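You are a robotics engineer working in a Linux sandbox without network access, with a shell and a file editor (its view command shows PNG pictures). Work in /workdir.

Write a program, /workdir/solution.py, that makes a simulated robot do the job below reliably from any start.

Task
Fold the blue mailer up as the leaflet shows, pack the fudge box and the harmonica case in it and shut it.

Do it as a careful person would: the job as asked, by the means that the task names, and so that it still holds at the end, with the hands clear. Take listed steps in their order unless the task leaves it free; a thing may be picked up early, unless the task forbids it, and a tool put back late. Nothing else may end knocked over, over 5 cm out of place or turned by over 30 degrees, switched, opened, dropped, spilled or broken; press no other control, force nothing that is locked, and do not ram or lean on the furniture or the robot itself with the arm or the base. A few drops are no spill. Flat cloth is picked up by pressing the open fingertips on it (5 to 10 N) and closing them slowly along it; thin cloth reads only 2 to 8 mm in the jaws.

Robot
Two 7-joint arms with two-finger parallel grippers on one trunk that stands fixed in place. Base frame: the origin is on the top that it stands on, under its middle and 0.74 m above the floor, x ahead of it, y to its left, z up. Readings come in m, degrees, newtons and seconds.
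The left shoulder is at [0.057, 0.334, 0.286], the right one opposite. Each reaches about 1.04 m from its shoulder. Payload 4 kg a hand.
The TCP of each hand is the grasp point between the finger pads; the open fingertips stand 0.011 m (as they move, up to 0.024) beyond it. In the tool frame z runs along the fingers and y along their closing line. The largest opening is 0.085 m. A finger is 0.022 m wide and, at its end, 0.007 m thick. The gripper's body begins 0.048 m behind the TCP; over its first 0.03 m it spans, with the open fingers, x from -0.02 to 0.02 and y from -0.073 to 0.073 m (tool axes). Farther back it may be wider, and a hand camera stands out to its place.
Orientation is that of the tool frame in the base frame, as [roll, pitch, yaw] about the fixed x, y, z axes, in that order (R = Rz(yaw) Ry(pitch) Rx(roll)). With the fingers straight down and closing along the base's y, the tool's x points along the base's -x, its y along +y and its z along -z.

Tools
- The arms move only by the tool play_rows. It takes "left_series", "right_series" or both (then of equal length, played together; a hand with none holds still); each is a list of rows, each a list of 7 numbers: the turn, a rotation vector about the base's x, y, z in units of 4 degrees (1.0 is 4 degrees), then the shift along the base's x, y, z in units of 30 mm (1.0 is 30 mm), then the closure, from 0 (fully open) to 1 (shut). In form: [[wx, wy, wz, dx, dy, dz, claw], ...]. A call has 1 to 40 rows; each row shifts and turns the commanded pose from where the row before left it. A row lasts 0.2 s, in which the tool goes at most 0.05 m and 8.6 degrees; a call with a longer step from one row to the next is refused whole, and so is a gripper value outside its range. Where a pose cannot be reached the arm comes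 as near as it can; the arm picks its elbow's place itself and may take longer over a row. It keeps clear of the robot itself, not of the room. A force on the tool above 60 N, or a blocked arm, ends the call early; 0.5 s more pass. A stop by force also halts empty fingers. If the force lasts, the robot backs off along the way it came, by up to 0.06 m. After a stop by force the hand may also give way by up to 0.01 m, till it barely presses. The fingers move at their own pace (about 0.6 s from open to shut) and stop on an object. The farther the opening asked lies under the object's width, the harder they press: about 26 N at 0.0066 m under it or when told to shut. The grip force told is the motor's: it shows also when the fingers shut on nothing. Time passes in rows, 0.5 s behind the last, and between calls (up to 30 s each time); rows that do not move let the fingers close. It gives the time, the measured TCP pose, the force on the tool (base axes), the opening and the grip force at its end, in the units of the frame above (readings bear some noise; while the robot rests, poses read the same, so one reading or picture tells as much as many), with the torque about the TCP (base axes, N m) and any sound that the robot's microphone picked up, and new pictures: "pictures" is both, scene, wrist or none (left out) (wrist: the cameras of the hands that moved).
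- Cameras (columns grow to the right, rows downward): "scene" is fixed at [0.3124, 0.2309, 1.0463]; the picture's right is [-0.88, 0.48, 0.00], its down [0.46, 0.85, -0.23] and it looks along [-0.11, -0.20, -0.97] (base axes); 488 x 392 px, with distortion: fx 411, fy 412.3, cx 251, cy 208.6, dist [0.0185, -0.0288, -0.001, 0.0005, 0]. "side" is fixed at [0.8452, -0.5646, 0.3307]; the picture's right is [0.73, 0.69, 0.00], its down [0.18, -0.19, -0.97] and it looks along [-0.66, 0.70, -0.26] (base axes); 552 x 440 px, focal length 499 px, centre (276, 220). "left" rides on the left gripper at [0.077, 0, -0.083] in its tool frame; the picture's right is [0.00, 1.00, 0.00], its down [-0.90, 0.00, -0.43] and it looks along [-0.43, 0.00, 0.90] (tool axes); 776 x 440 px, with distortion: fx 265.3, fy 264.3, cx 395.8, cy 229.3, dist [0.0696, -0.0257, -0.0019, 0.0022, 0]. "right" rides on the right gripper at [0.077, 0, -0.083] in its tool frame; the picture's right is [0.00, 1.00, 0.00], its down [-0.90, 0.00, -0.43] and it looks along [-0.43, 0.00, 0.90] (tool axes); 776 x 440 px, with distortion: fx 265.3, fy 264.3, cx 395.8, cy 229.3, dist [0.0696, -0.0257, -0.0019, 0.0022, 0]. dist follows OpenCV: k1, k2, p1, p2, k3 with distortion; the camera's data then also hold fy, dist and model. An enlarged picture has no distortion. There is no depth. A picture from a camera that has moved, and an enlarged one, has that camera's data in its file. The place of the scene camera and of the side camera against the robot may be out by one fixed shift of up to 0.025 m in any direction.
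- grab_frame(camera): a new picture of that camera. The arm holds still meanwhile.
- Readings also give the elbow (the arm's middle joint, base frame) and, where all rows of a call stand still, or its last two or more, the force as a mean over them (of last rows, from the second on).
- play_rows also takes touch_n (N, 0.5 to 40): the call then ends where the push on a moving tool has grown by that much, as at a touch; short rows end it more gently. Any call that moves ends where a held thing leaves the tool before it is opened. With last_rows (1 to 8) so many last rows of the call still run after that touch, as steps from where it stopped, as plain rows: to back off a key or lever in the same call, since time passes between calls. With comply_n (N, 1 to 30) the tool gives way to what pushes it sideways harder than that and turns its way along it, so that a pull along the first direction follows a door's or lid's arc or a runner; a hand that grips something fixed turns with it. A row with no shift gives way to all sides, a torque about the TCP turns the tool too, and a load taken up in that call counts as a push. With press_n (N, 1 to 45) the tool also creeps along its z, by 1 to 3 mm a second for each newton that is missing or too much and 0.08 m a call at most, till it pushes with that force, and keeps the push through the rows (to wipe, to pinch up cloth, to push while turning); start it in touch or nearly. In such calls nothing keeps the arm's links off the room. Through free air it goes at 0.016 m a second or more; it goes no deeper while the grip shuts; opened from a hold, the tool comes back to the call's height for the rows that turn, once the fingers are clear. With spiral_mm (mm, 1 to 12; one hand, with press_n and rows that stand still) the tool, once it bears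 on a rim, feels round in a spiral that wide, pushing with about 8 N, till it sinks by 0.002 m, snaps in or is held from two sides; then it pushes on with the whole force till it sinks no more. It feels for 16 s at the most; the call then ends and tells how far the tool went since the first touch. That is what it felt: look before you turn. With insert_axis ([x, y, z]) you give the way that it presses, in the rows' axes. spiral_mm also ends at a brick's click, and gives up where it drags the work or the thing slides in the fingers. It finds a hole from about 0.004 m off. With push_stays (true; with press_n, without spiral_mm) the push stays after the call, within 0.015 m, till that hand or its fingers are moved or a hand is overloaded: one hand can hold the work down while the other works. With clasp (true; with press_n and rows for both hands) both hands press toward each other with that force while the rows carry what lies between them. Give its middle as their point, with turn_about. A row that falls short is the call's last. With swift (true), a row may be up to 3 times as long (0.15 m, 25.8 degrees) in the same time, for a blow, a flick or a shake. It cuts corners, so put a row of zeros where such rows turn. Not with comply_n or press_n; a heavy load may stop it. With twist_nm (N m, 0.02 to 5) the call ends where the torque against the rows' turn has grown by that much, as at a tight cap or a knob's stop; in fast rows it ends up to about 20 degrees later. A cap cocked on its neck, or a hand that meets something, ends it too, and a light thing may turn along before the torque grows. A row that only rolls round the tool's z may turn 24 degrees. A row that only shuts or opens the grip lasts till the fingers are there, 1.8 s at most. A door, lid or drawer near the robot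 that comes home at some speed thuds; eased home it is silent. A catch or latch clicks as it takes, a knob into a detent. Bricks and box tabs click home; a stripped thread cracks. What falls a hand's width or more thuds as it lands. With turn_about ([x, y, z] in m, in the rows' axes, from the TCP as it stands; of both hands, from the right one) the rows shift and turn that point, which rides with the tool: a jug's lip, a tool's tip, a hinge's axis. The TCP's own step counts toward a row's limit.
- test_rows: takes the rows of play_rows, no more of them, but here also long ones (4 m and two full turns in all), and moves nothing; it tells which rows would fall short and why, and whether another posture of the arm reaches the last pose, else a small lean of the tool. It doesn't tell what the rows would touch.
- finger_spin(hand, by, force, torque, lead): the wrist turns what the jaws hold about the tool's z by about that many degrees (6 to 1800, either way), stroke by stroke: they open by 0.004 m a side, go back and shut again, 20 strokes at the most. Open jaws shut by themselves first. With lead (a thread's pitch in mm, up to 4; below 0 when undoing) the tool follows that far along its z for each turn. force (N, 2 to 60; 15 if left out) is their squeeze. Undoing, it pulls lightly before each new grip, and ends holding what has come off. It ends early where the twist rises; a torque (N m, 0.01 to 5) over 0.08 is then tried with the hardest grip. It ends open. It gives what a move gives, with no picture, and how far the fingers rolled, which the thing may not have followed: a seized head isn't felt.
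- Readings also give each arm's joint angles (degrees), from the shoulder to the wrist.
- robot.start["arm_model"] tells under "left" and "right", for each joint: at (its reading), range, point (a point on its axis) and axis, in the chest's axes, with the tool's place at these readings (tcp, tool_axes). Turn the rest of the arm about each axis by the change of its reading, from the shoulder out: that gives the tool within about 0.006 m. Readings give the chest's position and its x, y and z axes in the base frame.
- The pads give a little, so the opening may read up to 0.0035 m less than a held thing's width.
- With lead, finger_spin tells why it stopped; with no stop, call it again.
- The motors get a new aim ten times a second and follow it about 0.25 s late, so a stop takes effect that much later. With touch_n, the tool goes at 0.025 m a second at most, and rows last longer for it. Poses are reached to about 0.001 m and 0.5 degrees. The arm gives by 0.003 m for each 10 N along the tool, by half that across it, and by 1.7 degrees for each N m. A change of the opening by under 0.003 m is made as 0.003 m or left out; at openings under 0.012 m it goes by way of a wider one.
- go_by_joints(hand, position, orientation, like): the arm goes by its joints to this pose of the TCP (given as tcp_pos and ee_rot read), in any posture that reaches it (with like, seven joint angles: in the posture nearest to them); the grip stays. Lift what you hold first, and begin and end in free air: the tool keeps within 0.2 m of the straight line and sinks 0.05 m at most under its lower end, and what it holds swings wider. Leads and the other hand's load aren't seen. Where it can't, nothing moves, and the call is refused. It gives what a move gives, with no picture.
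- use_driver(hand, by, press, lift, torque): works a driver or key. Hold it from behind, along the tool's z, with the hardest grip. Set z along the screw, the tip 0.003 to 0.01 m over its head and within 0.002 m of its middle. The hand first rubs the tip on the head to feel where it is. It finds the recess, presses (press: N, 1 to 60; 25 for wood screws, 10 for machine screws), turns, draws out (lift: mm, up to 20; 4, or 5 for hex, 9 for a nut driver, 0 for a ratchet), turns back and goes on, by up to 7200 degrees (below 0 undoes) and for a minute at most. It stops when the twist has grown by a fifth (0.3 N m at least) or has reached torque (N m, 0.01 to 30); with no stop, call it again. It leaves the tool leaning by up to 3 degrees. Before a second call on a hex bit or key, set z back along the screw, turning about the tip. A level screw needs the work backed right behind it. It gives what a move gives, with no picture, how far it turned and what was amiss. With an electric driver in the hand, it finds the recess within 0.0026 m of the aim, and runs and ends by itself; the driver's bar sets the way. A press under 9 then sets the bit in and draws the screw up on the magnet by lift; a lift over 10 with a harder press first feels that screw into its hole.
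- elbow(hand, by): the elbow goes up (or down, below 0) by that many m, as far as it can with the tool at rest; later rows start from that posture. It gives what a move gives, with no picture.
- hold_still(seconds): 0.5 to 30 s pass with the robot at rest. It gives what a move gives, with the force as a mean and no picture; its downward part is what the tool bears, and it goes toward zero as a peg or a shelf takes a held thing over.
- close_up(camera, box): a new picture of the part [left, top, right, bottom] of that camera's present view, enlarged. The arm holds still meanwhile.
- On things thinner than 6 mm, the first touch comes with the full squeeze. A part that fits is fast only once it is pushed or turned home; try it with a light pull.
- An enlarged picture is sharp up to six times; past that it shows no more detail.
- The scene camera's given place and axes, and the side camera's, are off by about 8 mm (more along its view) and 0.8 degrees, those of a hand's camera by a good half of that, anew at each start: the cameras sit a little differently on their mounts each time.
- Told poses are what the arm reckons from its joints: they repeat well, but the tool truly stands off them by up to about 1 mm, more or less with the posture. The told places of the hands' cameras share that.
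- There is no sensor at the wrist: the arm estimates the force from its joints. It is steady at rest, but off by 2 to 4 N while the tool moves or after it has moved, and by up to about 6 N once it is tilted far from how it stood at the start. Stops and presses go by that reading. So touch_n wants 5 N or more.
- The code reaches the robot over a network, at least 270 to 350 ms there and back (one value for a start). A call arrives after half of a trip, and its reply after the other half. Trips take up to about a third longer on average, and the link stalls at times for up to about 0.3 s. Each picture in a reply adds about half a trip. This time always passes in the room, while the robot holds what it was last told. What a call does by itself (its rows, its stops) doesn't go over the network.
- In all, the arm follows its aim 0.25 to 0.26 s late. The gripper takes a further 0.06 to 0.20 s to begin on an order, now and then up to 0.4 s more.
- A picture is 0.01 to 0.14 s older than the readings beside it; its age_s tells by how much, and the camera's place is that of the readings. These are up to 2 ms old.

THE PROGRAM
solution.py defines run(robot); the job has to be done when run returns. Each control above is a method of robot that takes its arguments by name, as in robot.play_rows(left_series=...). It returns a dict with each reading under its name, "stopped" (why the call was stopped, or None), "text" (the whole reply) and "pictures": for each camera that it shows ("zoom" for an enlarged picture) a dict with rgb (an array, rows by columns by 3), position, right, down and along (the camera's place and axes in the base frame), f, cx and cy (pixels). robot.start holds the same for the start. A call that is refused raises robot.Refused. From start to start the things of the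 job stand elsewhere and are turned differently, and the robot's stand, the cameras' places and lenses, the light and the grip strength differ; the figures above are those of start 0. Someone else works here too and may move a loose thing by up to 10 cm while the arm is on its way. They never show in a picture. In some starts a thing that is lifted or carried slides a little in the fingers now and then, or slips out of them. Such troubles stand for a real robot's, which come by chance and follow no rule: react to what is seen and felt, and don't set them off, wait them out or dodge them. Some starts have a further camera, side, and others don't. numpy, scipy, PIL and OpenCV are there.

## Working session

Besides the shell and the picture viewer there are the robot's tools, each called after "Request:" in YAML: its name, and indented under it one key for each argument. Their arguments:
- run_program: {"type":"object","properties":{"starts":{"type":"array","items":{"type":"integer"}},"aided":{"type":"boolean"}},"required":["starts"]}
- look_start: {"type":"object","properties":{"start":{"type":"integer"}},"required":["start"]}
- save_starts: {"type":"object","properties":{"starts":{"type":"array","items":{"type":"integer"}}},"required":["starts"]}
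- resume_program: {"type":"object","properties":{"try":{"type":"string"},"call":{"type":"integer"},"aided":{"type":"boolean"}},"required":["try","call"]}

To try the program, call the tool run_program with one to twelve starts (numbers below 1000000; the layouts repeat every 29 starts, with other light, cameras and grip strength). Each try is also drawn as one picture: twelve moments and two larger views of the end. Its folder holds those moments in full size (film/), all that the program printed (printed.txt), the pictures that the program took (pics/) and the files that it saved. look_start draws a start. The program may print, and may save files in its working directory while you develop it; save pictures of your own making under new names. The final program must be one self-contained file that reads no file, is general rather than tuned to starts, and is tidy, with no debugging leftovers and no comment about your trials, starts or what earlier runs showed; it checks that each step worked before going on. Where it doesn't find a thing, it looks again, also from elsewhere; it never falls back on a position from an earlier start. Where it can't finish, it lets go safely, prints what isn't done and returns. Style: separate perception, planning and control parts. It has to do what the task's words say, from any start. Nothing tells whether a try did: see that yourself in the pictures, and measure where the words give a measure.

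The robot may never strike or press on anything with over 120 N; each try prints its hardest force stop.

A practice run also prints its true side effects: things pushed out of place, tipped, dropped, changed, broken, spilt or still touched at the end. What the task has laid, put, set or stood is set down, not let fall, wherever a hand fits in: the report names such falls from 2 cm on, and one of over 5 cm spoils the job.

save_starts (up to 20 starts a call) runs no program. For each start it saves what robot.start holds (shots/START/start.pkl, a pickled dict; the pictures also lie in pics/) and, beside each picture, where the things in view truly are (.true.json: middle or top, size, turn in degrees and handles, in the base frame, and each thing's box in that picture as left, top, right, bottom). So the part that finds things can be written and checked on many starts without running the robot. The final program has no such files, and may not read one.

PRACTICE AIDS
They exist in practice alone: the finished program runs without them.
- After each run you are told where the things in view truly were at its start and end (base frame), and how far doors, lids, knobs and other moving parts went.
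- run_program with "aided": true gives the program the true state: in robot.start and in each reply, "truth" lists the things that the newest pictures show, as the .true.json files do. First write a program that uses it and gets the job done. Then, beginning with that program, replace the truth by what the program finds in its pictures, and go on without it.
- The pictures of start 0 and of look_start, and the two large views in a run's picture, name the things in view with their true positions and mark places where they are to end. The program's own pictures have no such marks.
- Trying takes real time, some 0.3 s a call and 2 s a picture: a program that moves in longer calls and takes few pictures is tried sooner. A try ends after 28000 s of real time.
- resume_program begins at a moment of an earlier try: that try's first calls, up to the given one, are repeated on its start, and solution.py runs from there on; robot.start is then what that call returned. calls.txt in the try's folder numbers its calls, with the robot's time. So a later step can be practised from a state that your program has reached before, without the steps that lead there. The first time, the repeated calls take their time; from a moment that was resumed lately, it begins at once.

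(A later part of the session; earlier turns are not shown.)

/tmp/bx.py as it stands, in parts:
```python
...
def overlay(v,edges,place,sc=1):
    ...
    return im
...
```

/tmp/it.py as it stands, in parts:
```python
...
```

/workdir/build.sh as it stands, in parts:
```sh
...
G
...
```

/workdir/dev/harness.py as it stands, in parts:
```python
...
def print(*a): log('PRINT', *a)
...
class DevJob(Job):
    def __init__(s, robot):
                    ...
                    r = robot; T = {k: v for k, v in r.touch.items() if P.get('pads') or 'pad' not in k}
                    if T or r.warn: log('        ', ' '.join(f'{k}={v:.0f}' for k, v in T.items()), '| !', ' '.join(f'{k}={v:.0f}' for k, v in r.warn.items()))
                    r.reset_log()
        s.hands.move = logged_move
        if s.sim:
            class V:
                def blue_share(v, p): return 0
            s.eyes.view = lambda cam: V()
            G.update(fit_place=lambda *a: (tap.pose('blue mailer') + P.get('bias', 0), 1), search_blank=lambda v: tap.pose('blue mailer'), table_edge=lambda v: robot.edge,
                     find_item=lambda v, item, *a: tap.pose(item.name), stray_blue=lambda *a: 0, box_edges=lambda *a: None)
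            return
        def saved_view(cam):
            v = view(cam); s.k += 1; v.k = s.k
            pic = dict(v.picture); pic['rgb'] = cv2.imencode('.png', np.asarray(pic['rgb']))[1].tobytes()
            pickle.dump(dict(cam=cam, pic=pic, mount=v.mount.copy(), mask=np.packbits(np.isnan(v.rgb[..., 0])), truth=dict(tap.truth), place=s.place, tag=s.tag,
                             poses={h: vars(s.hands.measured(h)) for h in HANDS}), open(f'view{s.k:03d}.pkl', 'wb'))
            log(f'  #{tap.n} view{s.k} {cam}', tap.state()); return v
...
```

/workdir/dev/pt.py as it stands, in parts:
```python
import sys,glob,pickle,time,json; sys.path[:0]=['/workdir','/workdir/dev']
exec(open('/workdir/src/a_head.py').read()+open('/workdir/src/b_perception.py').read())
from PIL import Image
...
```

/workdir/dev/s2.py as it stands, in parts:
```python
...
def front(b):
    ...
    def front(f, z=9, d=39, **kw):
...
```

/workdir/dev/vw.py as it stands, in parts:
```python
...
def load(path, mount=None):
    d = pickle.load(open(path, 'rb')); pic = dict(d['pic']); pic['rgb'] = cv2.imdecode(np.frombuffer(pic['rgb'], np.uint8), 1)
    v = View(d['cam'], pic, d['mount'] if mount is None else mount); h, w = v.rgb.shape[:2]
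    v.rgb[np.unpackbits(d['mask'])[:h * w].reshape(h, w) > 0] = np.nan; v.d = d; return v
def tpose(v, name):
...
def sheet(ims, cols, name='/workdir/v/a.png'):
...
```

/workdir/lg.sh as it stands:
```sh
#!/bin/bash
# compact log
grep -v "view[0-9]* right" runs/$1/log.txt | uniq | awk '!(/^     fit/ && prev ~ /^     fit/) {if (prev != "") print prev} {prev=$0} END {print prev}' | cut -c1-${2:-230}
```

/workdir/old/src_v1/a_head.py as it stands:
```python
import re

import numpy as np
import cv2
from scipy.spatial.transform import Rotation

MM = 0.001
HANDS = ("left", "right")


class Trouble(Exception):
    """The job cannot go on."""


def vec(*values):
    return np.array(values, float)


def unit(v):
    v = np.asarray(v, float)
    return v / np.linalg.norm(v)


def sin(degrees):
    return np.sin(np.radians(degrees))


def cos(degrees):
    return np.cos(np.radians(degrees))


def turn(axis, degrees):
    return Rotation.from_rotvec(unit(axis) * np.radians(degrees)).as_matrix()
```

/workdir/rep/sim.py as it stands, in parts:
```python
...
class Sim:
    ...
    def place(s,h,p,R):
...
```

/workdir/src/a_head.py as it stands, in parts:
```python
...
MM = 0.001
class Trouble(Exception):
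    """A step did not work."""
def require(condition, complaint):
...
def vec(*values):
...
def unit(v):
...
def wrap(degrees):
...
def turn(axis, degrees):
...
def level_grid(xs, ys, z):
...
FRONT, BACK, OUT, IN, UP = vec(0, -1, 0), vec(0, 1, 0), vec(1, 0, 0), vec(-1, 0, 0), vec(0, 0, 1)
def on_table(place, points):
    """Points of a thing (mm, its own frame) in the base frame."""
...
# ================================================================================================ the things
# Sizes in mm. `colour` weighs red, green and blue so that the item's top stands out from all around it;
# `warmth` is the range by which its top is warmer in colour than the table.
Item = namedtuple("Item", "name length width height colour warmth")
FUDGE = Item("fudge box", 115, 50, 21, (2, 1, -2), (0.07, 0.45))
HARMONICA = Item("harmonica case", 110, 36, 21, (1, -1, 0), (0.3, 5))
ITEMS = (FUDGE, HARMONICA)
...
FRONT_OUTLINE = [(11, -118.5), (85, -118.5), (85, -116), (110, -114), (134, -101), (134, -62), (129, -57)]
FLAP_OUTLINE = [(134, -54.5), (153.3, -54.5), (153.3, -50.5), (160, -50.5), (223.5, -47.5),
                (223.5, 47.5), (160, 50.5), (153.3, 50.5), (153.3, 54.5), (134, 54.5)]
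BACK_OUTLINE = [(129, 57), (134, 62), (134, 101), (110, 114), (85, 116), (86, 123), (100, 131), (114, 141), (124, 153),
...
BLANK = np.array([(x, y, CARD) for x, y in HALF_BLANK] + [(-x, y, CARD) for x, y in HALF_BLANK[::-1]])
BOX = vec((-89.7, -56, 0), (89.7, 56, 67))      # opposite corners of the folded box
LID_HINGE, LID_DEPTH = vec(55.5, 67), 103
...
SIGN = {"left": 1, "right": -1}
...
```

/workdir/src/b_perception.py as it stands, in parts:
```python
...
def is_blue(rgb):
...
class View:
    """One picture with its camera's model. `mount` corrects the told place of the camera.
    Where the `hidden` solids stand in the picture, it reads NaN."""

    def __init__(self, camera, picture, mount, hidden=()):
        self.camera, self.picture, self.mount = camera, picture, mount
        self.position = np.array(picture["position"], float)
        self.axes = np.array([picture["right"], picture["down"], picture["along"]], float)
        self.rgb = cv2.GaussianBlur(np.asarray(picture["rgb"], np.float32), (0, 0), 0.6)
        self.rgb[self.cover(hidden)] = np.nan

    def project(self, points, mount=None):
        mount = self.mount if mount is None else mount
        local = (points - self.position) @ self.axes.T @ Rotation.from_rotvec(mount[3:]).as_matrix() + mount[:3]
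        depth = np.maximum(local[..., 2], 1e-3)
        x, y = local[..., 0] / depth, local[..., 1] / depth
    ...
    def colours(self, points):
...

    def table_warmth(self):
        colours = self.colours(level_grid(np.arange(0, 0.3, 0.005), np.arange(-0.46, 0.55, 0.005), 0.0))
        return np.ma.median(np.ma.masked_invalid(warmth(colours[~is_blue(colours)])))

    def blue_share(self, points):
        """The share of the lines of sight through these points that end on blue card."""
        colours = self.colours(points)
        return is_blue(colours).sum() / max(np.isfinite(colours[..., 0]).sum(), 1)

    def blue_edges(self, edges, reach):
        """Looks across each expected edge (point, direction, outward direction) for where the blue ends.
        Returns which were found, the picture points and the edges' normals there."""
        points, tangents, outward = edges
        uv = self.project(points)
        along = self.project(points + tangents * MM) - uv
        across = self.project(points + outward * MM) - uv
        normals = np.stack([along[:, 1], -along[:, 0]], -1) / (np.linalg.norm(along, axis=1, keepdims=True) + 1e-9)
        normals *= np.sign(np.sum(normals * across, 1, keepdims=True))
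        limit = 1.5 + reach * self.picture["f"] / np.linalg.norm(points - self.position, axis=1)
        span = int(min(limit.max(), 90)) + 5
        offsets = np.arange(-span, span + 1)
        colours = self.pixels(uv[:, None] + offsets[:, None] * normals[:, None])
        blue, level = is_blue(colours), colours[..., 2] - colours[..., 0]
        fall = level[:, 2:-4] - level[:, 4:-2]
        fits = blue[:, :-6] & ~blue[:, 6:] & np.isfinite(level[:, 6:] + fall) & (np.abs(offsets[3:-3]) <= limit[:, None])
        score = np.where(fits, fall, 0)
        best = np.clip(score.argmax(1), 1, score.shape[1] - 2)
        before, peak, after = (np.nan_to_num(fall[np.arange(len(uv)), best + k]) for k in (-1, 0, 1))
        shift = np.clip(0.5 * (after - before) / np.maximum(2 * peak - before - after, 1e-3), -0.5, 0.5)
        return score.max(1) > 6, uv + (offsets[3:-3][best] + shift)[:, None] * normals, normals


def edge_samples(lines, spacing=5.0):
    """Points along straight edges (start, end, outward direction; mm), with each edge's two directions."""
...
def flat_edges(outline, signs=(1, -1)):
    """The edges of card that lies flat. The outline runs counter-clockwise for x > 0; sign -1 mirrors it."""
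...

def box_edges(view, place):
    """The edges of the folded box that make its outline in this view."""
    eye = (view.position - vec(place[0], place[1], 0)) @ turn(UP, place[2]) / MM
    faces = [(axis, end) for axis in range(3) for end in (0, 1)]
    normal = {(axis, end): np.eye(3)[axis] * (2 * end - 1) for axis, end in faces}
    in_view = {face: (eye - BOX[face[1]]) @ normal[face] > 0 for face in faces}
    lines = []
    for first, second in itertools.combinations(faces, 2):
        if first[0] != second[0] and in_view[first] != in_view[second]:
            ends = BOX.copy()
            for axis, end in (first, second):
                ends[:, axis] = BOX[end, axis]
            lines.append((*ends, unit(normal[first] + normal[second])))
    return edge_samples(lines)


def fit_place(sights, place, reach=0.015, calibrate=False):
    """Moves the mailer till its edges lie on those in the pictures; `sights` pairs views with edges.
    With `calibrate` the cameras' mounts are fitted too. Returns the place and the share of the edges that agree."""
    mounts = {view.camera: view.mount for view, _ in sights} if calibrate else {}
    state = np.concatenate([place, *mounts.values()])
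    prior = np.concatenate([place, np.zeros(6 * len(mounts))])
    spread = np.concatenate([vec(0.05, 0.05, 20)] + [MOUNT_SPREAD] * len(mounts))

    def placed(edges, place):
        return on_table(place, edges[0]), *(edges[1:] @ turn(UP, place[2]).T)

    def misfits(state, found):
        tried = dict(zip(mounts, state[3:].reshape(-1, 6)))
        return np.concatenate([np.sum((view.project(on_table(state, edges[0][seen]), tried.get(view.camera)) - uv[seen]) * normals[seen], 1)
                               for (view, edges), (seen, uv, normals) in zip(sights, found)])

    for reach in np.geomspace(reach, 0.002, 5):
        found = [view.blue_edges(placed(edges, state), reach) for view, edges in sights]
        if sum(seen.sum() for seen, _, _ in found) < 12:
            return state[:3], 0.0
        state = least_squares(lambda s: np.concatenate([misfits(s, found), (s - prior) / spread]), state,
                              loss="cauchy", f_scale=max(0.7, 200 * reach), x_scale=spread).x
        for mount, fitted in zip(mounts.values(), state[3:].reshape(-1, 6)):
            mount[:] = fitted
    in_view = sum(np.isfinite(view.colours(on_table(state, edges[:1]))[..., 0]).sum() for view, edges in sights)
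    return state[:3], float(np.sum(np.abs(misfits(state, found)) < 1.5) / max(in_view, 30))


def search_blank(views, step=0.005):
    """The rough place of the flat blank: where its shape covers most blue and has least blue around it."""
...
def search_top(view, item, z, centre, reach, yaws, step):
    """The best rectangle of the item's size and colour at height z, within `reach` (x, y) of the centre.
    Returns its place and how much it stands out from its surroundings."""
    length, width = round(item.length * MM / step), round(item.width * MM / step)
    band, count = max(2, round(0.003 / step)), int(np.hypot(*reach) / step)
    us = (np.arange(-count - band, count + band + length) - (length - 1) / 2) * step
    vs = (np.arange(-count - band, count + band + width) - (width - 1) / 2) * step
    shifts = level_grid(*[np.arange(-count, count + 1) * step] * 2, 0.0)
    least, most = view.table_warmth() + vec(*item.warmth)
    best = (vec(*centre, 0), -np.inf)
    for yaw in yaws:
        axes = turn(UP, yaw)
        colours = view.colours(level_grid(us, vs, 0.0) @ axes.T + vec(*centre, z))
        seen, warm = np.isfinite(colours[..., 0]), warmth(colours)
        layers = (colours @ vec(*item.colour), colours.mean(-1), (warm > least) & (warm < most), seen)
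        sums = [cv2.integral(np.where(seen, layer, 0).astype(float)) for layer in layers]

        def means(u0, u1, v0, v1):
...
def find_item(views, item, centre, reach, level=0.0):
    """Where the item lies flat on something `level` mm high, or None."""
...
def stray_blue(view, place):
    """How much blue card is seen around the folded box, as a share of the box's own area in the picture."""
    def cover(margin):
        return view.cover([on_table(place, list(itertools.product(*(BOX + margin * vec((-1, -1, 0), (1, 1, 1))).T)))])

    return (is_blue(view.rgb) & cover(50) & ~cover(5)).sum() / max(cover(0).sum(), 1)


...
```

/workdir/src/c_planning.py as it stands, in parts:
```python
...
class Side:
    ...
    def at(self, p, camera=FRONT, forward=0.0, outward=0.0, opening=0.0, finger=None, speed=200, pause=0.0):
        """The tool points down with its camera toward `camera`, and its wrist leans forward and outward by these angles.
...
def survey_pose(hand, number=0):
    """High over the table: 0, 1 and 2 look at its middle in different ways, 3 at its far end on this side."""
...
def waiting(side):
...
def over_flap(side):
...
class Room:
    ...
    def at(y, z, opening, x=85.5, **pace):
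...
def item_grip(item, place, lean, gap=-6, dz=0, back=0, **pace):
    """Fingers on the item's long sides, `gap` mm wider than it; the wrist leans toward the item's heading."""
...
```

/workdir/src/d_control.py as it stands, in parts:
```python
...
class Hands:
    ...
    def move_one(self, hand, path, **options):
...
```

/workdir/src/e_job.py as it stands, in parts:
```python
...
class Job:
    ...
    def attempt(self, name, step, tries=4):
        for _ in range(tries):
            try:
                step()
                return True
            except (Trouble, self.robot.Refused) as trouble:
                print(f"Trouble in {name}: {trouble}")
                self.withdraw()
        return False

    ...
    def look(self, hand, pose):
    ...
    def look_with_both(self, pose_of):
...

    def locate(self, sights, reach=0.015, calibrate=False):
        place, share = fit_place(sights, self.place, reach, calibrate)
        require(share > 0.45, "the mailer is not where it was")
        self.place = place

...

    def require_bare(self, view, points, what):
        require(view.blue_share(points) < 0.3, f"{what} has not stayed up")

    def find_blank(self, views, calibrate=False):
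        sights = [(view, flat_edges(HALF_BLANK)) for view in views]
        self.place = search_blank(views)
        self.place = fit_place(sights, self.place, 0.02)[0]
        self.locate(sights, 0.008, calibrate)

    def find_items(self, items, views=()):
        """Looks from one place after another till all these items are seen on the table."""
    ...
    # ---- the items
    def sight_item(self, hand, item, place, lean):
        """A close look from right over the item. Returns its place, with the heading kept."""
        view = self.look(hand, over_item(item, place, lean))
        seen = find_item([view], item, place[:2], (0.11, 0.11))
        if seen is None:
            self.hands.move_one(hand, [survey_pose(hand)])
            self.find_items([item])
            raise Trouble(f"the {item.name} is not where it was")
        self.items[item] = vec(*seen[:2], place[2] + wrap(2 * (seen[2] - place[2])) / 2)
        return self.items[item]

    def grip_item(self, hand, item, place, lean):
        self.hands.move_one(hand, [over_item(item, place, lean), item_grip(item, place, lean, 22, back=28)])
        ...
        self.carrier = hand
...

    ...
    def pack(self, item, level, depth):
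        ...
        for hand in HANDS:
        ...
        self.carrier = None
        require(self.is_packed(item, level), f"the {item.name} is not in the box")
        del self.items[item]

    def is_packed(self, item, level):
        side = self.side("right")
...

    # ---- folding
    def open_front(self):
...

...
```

View /workdir/v/a.png

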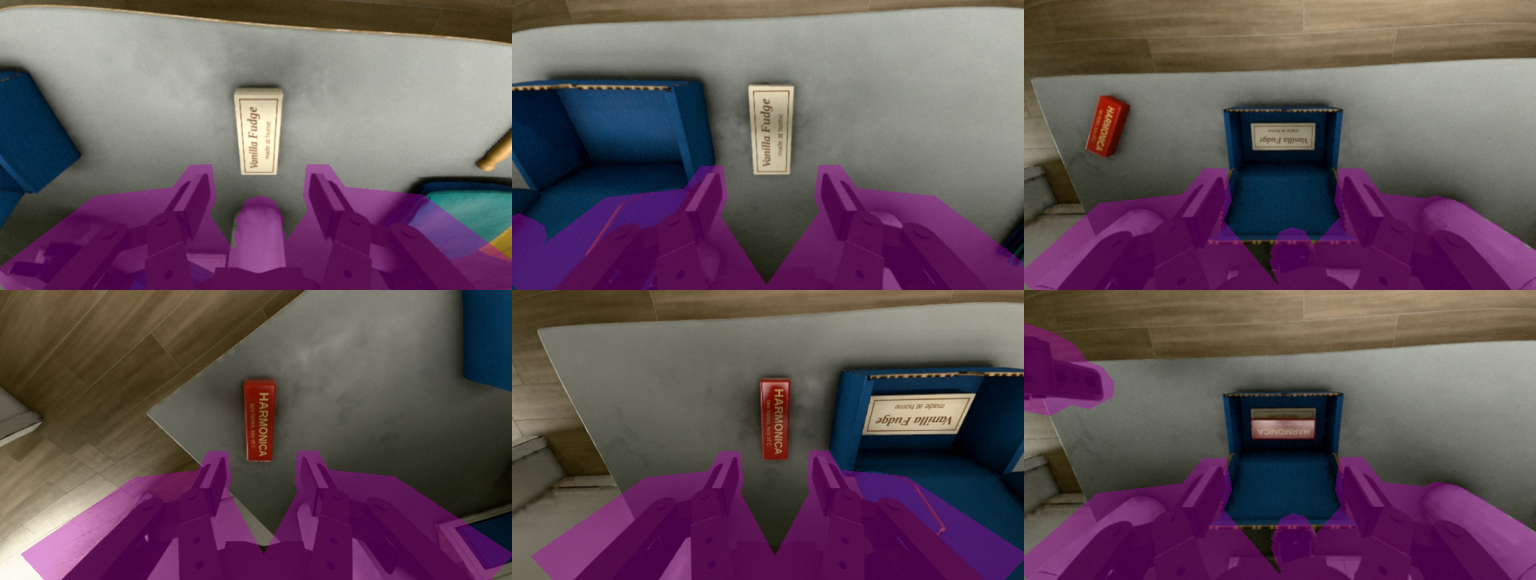

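```bash
cd /workdir; python3 - <<'E'
p='src/a_head.py'; s=open(p).read()
s=s.replace('''# Sizes in mm. `colour` weighs red, green and blue so that the item's top stands out from all around it;
# `warmth` is the range by which its top is warmer in colour than the table.''','''# Sizes in mm. `colour` weighs red, green and blue so that the item's top stands out from all around it;
# `warmth` is the range by which that top is warmer in colour than the table.''').replace("(0.3, 5))","(0.07, 5))")
open(p,'w').write(s)
p='src/b_perception.py'; s=open(p).read()
s=s.replace('''    """The edges of the folded box that make its outline in this view."""''','''    """The edges of the folded box that make its outline in this view, without the lid's hinge."""''')
s=s.replace("        if first[0] != second[0] and in_view[first] != in_view[second]:","        if first[0] != second[0] and in_view[first] != in_view[second] and (first, second) != ((1, 1), (2, 1)):")
s=s.replace('''def fit_place(sights, place, reach=0.015, calibrate=False):
    """Moves the mailer till its edges lie on those in the pictures; `sights` pairs views with edges.
''','''def search_near(sights, place, reach):
    """The place within reach at which most edges have blue inside them and none outside; `sights` pairs views with edges."""
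    shifts = level_grid(*[np.arange(-reach, reach + MM, 0.004)] * 2, 0).reshape(-1, 1, 3)
    best = (-1, place)
    for yaw in place[2] + 3 * np.arange(-int(reach / 0.008), int(reach / 0.008) + 1):
        score = 0
        for view, (points, _, outward) in sights:
            inside, outside = (view.colours(on_table((*place[:2], yaw), (points + gap * outward)[::2]) + shifts) for gap in (-4, 4))
            score = score + (is_blue(inside) & ~is_blue(outside) & np.isfinite(outside[..., 0])).sum(1)
        if score.max() > best[0]:
            best = (score.max(), vec(*place[:2], yaw) + shifts[score.argmax(), 0])
    return best[1]


def fit_place(sights, place, reach, calibrate=False):
    """Moves the mailer till its edges lie on those in the pictures.
''')
open(p,'w').write(s)
p='src/e_job.py'; s=open(p).read()
a=s.index('    def locate(self'); b=s.index('    def require_bare')
s=s[:a]+'''    def settle(self, place, share, least=0.45):
        require(share > least, "the mailer is not where it was")
        self.place = place

    def locate(self, sights, reach=0.024, least=0.45):
        self.settle(*fit_place(sights, search_near(sights, self.place, reach), 0.006), least)

    def locate_by_flap(self, hand):
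        view = self.look(hand, over_flap(self.side(hand)))
        self.locate([(view, flat_edges(FLAP_OUTLINE, [SIGN[hand]]))])
        return view

    def locate_box(self):
        views = self.look_with_both(lambda hand: waiting(self.side(hand)))
        self.locate([(view, box_edges(view, self.place)) for view in views], 0.04)
        return views

    def locate_anew(self):
        """Searches widely for the mailer, however far it is folded."""
        views = self.look_with_both(survey_pose)
        self.locate([(view, edges) for view in views for edges in (flat_edges(FLAP_OUTLINE), box_edges(view, self.place))], 0.12, 0.2)

'''+s[b:]
s=s.replace('''        self.place = search_blank(views)
        self.place = fit_place(sights, self.place, 0.02)[0]
        self.locate(sights, 0.008, calibrate)
''','''        rough, _ = fit_place(sights, search_blank(views), 0.02)
        self.settle(*fit_place(sights, rough, 0.008, calibrate))
''')
s=s.replace('''        for _ in range(tries):
            try:
                step()
''','''        for number in range(tries):
            try:
                if number and self.place is not None:
                    self.locate_anew()
                step()
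''')
a=s.index('    def sight_item'); b=s.index('    def grip_item')
s=s[:a]+'''    def sight_item(self, hand, item, place, lean):
        """A close look from right over the item, and from higher up if need be. Returns its place, with the heading kept."""
        for back in (110, 190):
            seen = find_item([self.look(hand, item_grip(item, place, lean, 22, back=back))], item, place[:2], (0.11, 0.11))
            if seen is not None:
                self.items[item] = vec(*seen[:2], place[2] + wrap(2 * (seen[2] - place[2])) / 2)
                return self.items[item]
        self.hands.move_one(hand, [survey_pose(hand)])
        self.find_items([item])
        raise Trouble(f"the {item.name} is not where it was")

'''+s[b:]
a=s.index('    def is_packed'); b=s.index('    # ---- folding')
s=s[:a]+'''    def is_packed(self, hand, item, level):
        side = self.side(hand)
        views = (self.look(hand, side.at((x, y, 230), opening=85, forward=-8)) for x, y in ((0, -10), (35, -40), (-35, -40)))
        packed = any(find_item([view], item, self.place[:2], (0.03, 0.03), level) is not None for view in views)
        self.hands.move_one(hand, [waiting(side)])
        return packed

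'''+s[b:]
s=s.replace("self.is_packed(item, level)","self.is_packed(hand, item, level)")
open(p,'w').write(s)
E
cat > /tmp/bx2.py <<'E'
exec(open('/workdir/dev/vw.py').read().split("if __name__")[0])
import time
rng=np.random.default_rng(0)
fm=lambda p: f'({p[0]*1000:.1f},{p[1]*1000:.1f},{p[2]:.1f})'
for f,k in (('051_start6',33),('051_start12',29),('051_start12',33),('051_start12',38)):
    V=[load(f'runs/{f}/view{j:03d}.pkl') for j in (k,k+1)]; T=tpose(V[1],'blue mailer'); out=[]
    for d,reach in ((.01,.04),(.03,.04),(.1,.12),(.1,.12)):
        p=T+rng.uniform(-1,1,3)*(d,d,d*250); S=[(v,box_edges(v,p)) for v in V]; t=time.time()
        q,sh=fit_place(S,search_near(S,p,reach),.006); out.append(f'{fm(q-T)}{sh:.2f} {time.time()-t:.1f}s')
    print(f,k,*out)
for f,k,s in (('051_start12',27,1),('051_start12',28,-1),('051_start6',31,1),('051_start6',32,-1)):
    v=load(f'runs/{f}/view{k:03d}.pkl'); T=tpose(v,'blue mailer'); out=[]
    for d in (.01,.02,.02):
        p=T+rng.uniform(-1,1,3)*(d,d,d*100); S=[(v,flat_edges(FLAP_OUTLINE,[s]))]
        q,sh=fit_place(S,search_near(S,p,.024),.006); out.append(f'{fm(q-T)}{sh:.2f}')
    print(f,k,*out)
E
python3 /tmp/bx2.py
```

```text
051_start6 33 (0.9,0.6,-2.8)0.53 0.1s (0.8,0.6,-2.8)0.54 0.1s (0.9,0.6,-2.7)0.53 2.8s (-2.4,-1.3,0.5)0.53 2.8s
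051_start12 29 (-0.9,0.2,-0.5)0.93 0.1s (-0.9,0.2,-0.5)0.92 0.2s (-1.0,-0.3,-0.6)0.81 2.6s (-0.9,0.2,-0.5)0.92 3.1s
051_start12 33 (-1.3,-0.5,0.0)0.92 0.1s (-1.3,-0.5,0.0)0.92 0.1s (-1.9,-0.5,0.1)0.79 2.2s (-1.3,-0.5,0.0)0.92 2.3s
051_start12 38 (-2.1,0.0,-0.3)0.92 0.1s (-2.1,0.0,-0.3)0.91 0.1s (-2.1,0.0,-0.3)0.92 2.9s (-2.1,0.0,-0.3)0.92 2.7s
051_start12 27 (0.3,-0.0,-0.1)1.00 (0.3,-0.0,-0.1)1.00 (0.3,-0.0,-0.1)1.00
051_start12 28 (0.2,0.9,-0.0)1.00 (0.2,0.9,-0.0)1.00 (0.2,0.9,-0.0)1.00
051_start6 31 (0.1,-1.0,0.2)1.00 (0.1,-1.0,0.2)1.00 (0.1,-1.0,0.2)1.00
051_start6 32 (1.2,0.7,-0.2)0.68 (1.2,0.7,-0.2)0.68 (1.2,0.7,-0.2)0.68
```

```bash
cd /workdir; ./lg.sh 051_start6 200 | grep -E "fit|edge|==" | cut -c1-200; cat > /tmp/bx3.py <<'E'
exec(open('/tmp/bx.py').read().split("if __name__=='__main__':\n    ims")[0])
v=load('runs/051_start6/view032.pkl'); p=tpose(v,'blue mailer'); print(v.mount*1000, load('runs/051_start6/view031.pkl').mount*1000)
a=overlay(v,flat_edges(FLAP_OUTLINE,[-1]),p,2)[200:800,400:1150]
v=load('runs/051_start6/view034.pkl'); p=tpose(v,'blue mailer'); b=overlay(v,box_edges(v,p),p,3)[400:1000,200:1050]
for k in (33,34):
    v=load(f'runs/051_start6/view0{k}.pkl'); print(fit_place([(v,box_edges(v,p))],p,.004),p)
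sheet([a,b],2)
E
python3 /tmp/bx3.py
```

```text
== 0 laying the blank ready #0 t=0
     fit (166.1,153.6,88.0) share 0.98 err(0.1,-0.4,-0.0)
     edge 0.32480435985581135 mounts {'left': [-4.4, 0.8, -3.7, 0.6, 5.2, -6.1], 'right': [-3.7, 0.2, -6.4, 7.4, -3.7, -1.0]} q [[24, -3, -17, 120, -1, 62, 50], [37, -3, -4, 121, 0, 62, 49]]
     fit (218.9,87.6,84.1) share 0.99 err(-0.1,0.6,0.1)
     fit (270.7,14.6,79.7) share 0.97 err(-0.3,0.6,-0.3)
     fit (273.1,9.1,88.7) share 0.97 err(-0.9,0.1,-0.3)
     fit (273.1,9.0,88.7) share 0.96 err(-0.9,0.0,-0.3)
     fit (273.4,8.5,88.8) share 0.95 err(-0.6,-0.5,-0.2)
== 1 lifting the front wall #52 t=141
     fit (275.3,9.3,88.9) share 0.86 err(1.3,0.3,-0.1)
== 2 creasing the back wall #59 t=176
     fit (269.5,8.5,90.4) share 1.00 err(0.5,-1.5,0.4)
== 3 standing the back wall up #71 t=216
     fit (269.2,8.6,90.2) share 1.00 err(-0.8,-1.4,0.2)
== 4 standing the front wall up #76 t=245
     fit (269.0,8.6,90.3) share 1.00 err(-1.0,-1.4,0.3)
== 5 turning in the left ears #82 t=271
     fit (269.6,8.5,90.3) share 1.00 err(-0.4,-1.5,0.3)
     fit (269.3,8.4,90.2) share 1.00 err(-0.7,-1.6,0.2)
== 6 turning in the right ears #91 t=314
     fit (269.7,11.6,90.1) share 1.00 err(-0.3,1.6,0.1)
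     fit (270.1,11.5,90.0) share 1.00 err(0.1,1.5,0.0)
== 7 rolling in the left side wall #103 t=367
     fit (271.1,9.0,90.2) share 1.00 err(0.1,-1.0,0.2)
== 8 rolling in the right side wall #123 t=445
     fit (267.9,4.7,89.9) share 0.68 err(-1.1,0.7,-0.1)
== 9 turning in the left lid wing #139 t=505
     fit (265.0,6.6,86.1) share 0.42 err(1.0,0.6,-2.9)
== end #148 t=522 M=264,6,2/89/0 LIW=86 LOW=90 LWT=93 RBE=90 RFE=90 RIW=86 ROW=90 RWT=93 {'fudge box': [0.265, -0.32, 0.011], 'harmonica case': [0.257, 0.479, 0.011]}
[-3.202  1.035 -6.936  5.268 -2.106 -0.366] [-3.44   1.633 -3.51  -1.011  8.496 -7.685]
(array([ 0.264,  0.006, 86.076]), 0.6) [ 0.264  0.006 89.   ]
(array([ 0.268,  0.007, 89.647]), 0.638095238095238) [ 0.264  0.006 89.   ]
```

View /workdir/v/a.png

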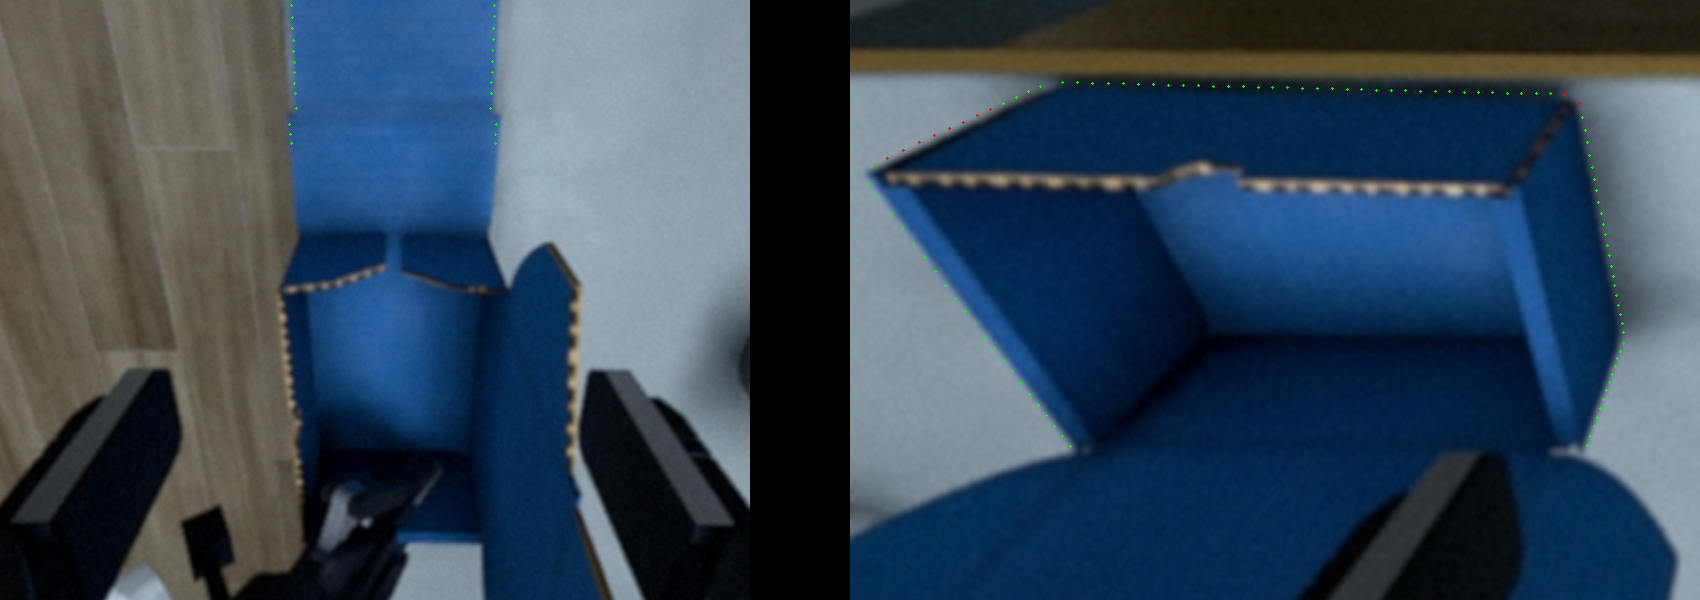

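```bash
cd /workdir; python3 - <<'E'
p='src/b_perception.py'; s=open(p).read()
s=s.replace('''    """One picture with its camera's model. `mount` corrects the told place of the camera.
    Where the `hidden` solids stand in the picture, it reads NaN."""''','''    """One picture with its camera's model, and with its colours set so that the table is grey.
    `mount` corrects the told place of the camera. Where the `hidden` solids stand in the picture, it reads NaN."""''')
s=s.replace('''        self.rgb[self.cover(hidden)] = np.nan
''','''        self.rgb[self.cover(hidden)] = np.nan
        table = self.colours(level_grid(np.arange(0, 0.3, 0.005), np.arange(-0.46, 0.55, 0.005), 0.0))
        table = table[np.isfinite(table[..., 0]) & ~is_blue(table)] + 1
        if len(table) > 50:
            self.rgb /= np.median(table / table[:, 1:2], axis=0)
''')
a=s.index('    def table_warmth'); b=s.index('    def blue_share')
s=s[:a]+s[b:]
s=s.replace("    least, most = view.table_warmth() + vec(*item.warmth)\n","    least, most = item.warmth\n")
open(p,'w').write(s)
p='dev/vw.py'; s=open(p).read()
s=s.replace('''    v = View(d['cam'], pic, d['mount'] if mount is None else mount); h, w = v.rgb.shape[:2]
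    v.rgb[np.unpackbits(d['mask'])[:h * w].reshape(h, w) > 0] = np.nan; v.d = d; return v''','''    h, w = pic['rgb'].shape[:2]; mask = np.unpackbits(d['mask'])[:h * w].reshape(h, w) > 0
    class V(View):
        def cover(s, solids): return mask if solids == 'saved' else View.cover(s, solids)
    v = V(d['cam'], pic, d['mount'].copy() if mount is None else mount, 'saved'); v.d = d; return v''')
open(p,'w').write(s)
E
python3 /tmp/bx2.py; python3 /tmp/it.py 046_start2 046_start24
```

```text
051_start6 33 (0.8,0.2,-2.8)0.54 0.1s (0.8,0.2,-2.7)0.56 0.1s (0.8,0.2,-2.8)0.55 2.6s (-0.7,0.8,-2.2)0.46 2.8s
051_start12 29 (-1.0,0.2,-0.6)0.87 0.1s (-1.0,0.2,-0.6)0.86 0.1s (-1.1,-0.4,-0.6)0.78 2.7s (-1.0,0.2,-0.6)0.86 2.7s
051_start12 33 (-1.3,-0.5,0.0)0.90 0.1s (-1.3,-0.5,0.0)0.90 0.1s (-2.0,-0.6,0.1)0.76 2.6s (-1.3,-0.5,0.0)0.89 2.6s
051_start12 38 (-2.2,0.1,-0.3)0.89 0.1s (-2.2,0.1,-0.3)0.90 0.1s (-2.2,0.1,-0.3)0.88 2.7s (-2.2,0.1,-0.3)0.89 2.7s
051_start12 27 (0.7,-0.1,-0.0)0.90 (0.6,-0.1,-0.0)0.90 (0.5,-0.1,-0.1)0.92
051_start12 28 (0.2,1.0,-0.1)1.00 (0.2,0.9,-0.1)1.00 (0.2,1.0,-0.1)1.00
051_start6 31 (-0.0,-1.0,0.1)1.00 (-0.0,-1.0,0.1)1.00 (-0.0,-1.0,0.1)1.00
051_start6 32 (-1.1,0.7,-0.1)0.68 (-1.1,0.7,-0.1)0.68 (1.1,0.7,-0.2)0.68
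046_start2 fudge 0.16(5,0,1) 0.20(7,1,0) 0.02(77,853,-89) 0.17(-2,4,1) 7.7s
046_start2 harmo 0.38(3,-4,-1) 0.32(3,-18,13) 0.27(4,-4,0) 0.07(31,-926,-88) 7.5s
046_start24 fudge 0.12(-222,440,1) 0.29(-4,10,0) 0.07(-211,565,-67) 0.32(-6,2,1) 7.7s
046_start24 harmo 0.29(-0,-4,0) 0.31(-3,1,-2) 0.44(-1,-1,0) 0.04(-366,-335,-72) 7.8s
```

```bash
cd /workdir; cat > /tmp/bx4.py <<'E'
exec(open('/workdir/dev/vw.py').read().split("if __name__")[0])
def ov(v,edges,place,reach,sc,box):
    im=cv2.resize(np.clip(np.nan_to_num(v.rgb)*1.6,0,255).astype(np.uint8),None,fx=sc,fy=sc,interpolation=cv2.INTER_CUBIC); E=(on_table(place,edges[0]),*(edges[1:]@turn(UP,place[2]).T)); seen,uv,n=v.blue_edges(E,reach)
    P=v.project(E[0])
    for s,u,q in zip(seen,P,uv):
        cv2.circle(im,tuple(int(x) for x in (u+.5)*sc),1,(255,0,0),-1)
        if s: cv2.circle(im,tuple(int(x) for x in (q+.5)*sc),1,(0,255,0),-1)
    return im[box[1]*sc:box[3]*sc,box[0]*sc:box[2]*sc]
if __name__=='__main__':
    v=load('runs/051_start6/view033.pkl'); p=tpose(v,'blue mailer'); a=ov(v,box_edges(v,p),p,.004,3,(440,140,720,300))
    v=load('runs/051_start6/view034.pkl'); b=ov(v,box_edges(v,p),p,.004,3,(60,140,340,300))
    v=load('runs/051_start6/view032.pkl'); p=tpose(v,'blue mailer'); c=ov(v,flat_edges(FLAP_OUTLINE,[-1]),p,.004,3,(260,50,540,210))
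    v=load('runs/051_start6/view031.pkl'); p=tpose(v,'blue mailer'); d=ov(v,flat_edges(FLAP_OUTLINE,[1]),p,.004,3,(260,50,540,210))
    sheet([a,b,c,d],2)
E
python3 /tmp/bx4.py
```

```text
(no output)
```

View /workdir/v/a.png

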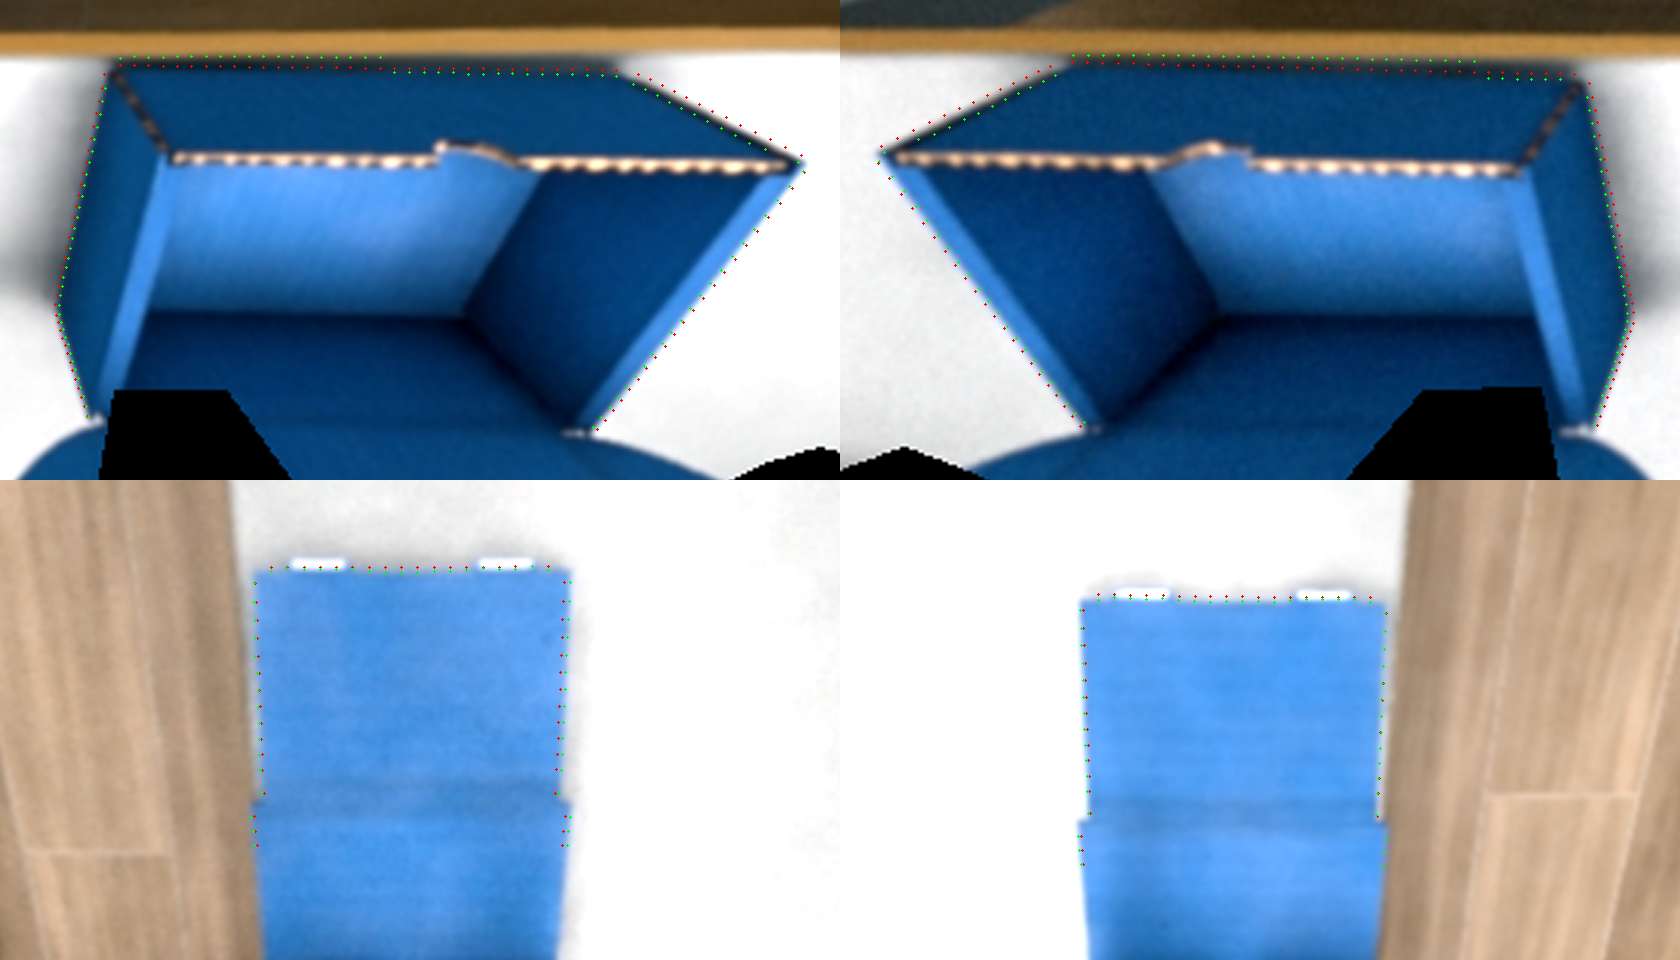

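```bash
cd /workdir; sed -i 's/blue, level = is_blue(colours), colours\[..., 2\] - colours\[..., 0\]/blue, level = is_blue(colours), np.maximum(colours[..., 2] - colours[..., 0], 0)/' src/b_perception.py; cat > /tmp/bx5.py <<'E'
exec(open('/workdir/dev/vw.py').read().split("if __name__")[0])
def off(v,line,p):
    e=edge_samples([(vec(*line[0]),vec(*line[1]),unit(line[2]))]); E=(on_table(p,e[0]),*(e[1:]@turn(UP,p[2]).T)); seen,uv,n=v.blue_edges(E,.003)
    if seen.sum()<5: return '   -  '
    P=v.project(E[0]); k=np.sum((v.project(E[0]+E[2]*MM)-P)*n,1); return '%5.1f '%np.median((np.sum((uv-P)*n,1)/k)[seen])
print('                frontbot fronttop nearbot fartop farvert')
for f,k in (('051_start6',33),('051_start12',29),('051_start12',33),('051_start12',38)):
  for j,s in ((k,1),(k+1,-1)):
    v=load(f'runs/{f}/view{j:03d}.pkl'); p=tpose(v,'blue mailer')
    print(f,j,*[off(v,l,p) for l in ([(-85,-56,0),(85,-56,0),(0,-1,0)],[(-80,-56,65),(80,-56,65),(0,0,1)],[(s*89.7,-54,0),(s*89.7,54,0),(s,0,0)],[(-s*89.7,-50,67),(-s*89.7,50,67),(-s,0,0)],[(-s*89.7,-56,0),(-s*89.7,-56,65),(-s,0,0)])])
E
python3 /tmp/bx5.py; grep -n "FW\b\|'FW'" rep/*.py | head -5
```

```text
                frontbot fronttop nearbot fartop farvert
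051_start6 33  -1.5   -0.4   -1.2   -1.5   -7.5 
051_start6 34  -1.9    0.0   -2.1   -1.6   -7.3 
051_start12 29  -0.7   -2.7   -0.7   -1.2   -6.6 
051_start12 30  -1.1   -1.9   -2.1   -0.4   -3.7 
051_start12 33  -0.9   -2.1   -1.5   -0.3   -4.8 
051_start12 34  -1.4   -0.8   -1.3   -0.9   -6.7 
051_start12 38  -1.9   -0.1   -1.1   -0.5   -7.3 
051_start12 39  -2.2   -0.2   -1.8   -0.3   -6.6 
rep/go2.py:26:        if n[1:] in ('FE', 'BE', 'OW', 'WT', 'IW') or n in ('FW', 'BW', 'lid'):
rep/sim.py:11: 'FW':('base',(0,-54),(-1,0),[[(-85,-54),(85,-54),(85,-107),(-85,-107)],[(-85,-107),(-6,-107),(-11,-118.5),(-85,-118.5)],[(85,-107),(6,-107),(11,-118.5),(85,-118.5)]],170),
rep/sim.py:17:    PAN[S+'FE']=('FW',(85*g,-85),(0,-g),[f([(x,-y) for x,y in EAR])],60)
rep/sim.py:23:LONG={'FW':'front wall','BW':'back wall','lid':'lid','tuck':'tuck'}
rep/sim.py:104:            for n,a in (('FW',88.5),('BW',87.5)): i=s.names.index(n); s.m.qpos_spring[s.qa[i]]=np.radians(a); s.m.jnt_stiffness[s.j[i]]=8
```

```bash
cd /workdir; python3 - <<'E'
p='src/a_head.py'; s=open(p).read()
s=s.replace("BOX = vec((-89.7, -56, 0), (89.7, 56, 67))      #","BOX = vec((-88.5, -54.6, 0), (88.5, 54.6, 66.5))    #")
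s=s.replace("(223.5, -47.5),\n                (223.5, 47.5)","(222.7, -47.5),\n                (222.7, 47.5)")
open(p,'w').write(s)
p='src/b_perception.py'; s=open(p).read()
a=s.index('def box_edges'); b=s.index('def search_near')
s=s[:a]+'''def box_edges(view, place):
    """The edges of the folded box at which its blue ends for a camera that looks at it from the front."""
    (_, front, _), (side, back, top) = BOX
    eye = (view.position - vec(place[0], place[1], 0)) @ turn(UP, place[2]) / MM
    lines = [(vec(-side, front, 0), vec(side, front, 0), FRONT), (vec(-side, front, top - 1.5), vec(side, front, top - 1.5), UP)]
    for sign in (1, -1):
        z = 0 if sign * eye[0] > side else top
        lines.append((vec(sign * side, front, z), vec(sign * side, back, z), sign * OUT))
    return edge_samples(lines, 4)


'''+s[b:]
s=s.replace("~cover(5))","~cover(6))")
open(p,'w').write(s)
E
python3 /tmp/bx2.py
```

```text
051_start6 33 (1.0,0.1,-0.2)0.94 0.1s (1.0,0.1,-0.2)0.93 0.2s (1.0,0.1,-0.2)0.95 3.5s (1.0,0.1,-0.2)0.94 3.6s
051_start12 29 (1.2,0.7,-0.5)0.92 0.2s (1.2,0.7,-0.5)0.92 0.2s (1.2,0.5,-0.5)0.84 3.5s (1.2,0.7,-0.5)0.92 3.2s
051_start12 33 (1.0,-0.0,0.1)0.89 0.2s (0.9,-0.0,0.0)0.88 0.2s (0.9,-0.1,0.0)0.88 3.4s (0.9,-0.0,0.1)0.89 3.6s
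051_start12 38 (0.9,0.4,-0.2)0.87 0.2s (0.9,0.4,-0.2)0.87 0.2s (0.9,0.4,-0.2)0.86 3.5s (0.9,0.4,-0.2)0.87 3.5s
051_start12 27 (0.5,0.7,-0.1)0.92 (0.5,0.7,-0.1)0.92 (0.5,0.7,-0.1)0.92
051_start12 28 (0.2,0.1,-0.1)1.00 (0.2,0.1,-0.1)1.00 (0.2,0.1,-0.1)1.00
051_start6 31 (-0.3,-0.2,0.1)1.00 (-0.3,-0.2,0.1)1.00 (-0.3,-0.2,0.1)1.00
051_start6 32 (-1.0,-0.1,-0.1)0.68 (-1.0,-0.1,-0.1)0.68 (0.5,-0.1,-0.0)0.68
```

```bash
cd /workdir; sed -i 's/BOX = vec((-88.5, -54.6, 0), (88.5, 54.6, 66.5))/BOX = vec((-88.5, -55.4, 0), (88.5, 55.4, 66.5))/' src/a_head.py; sed -i "s/fit_place=lambda \*a: (tap.pose/search_near=lambda *a: None, fit_place=lambda *a: (tap.pose/" dev/harness.py; ./build.sh "dict(tries=2,lenient=1,txt=300,live=1,moves=1)"
```

```text
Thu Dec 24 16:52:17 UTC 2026
```

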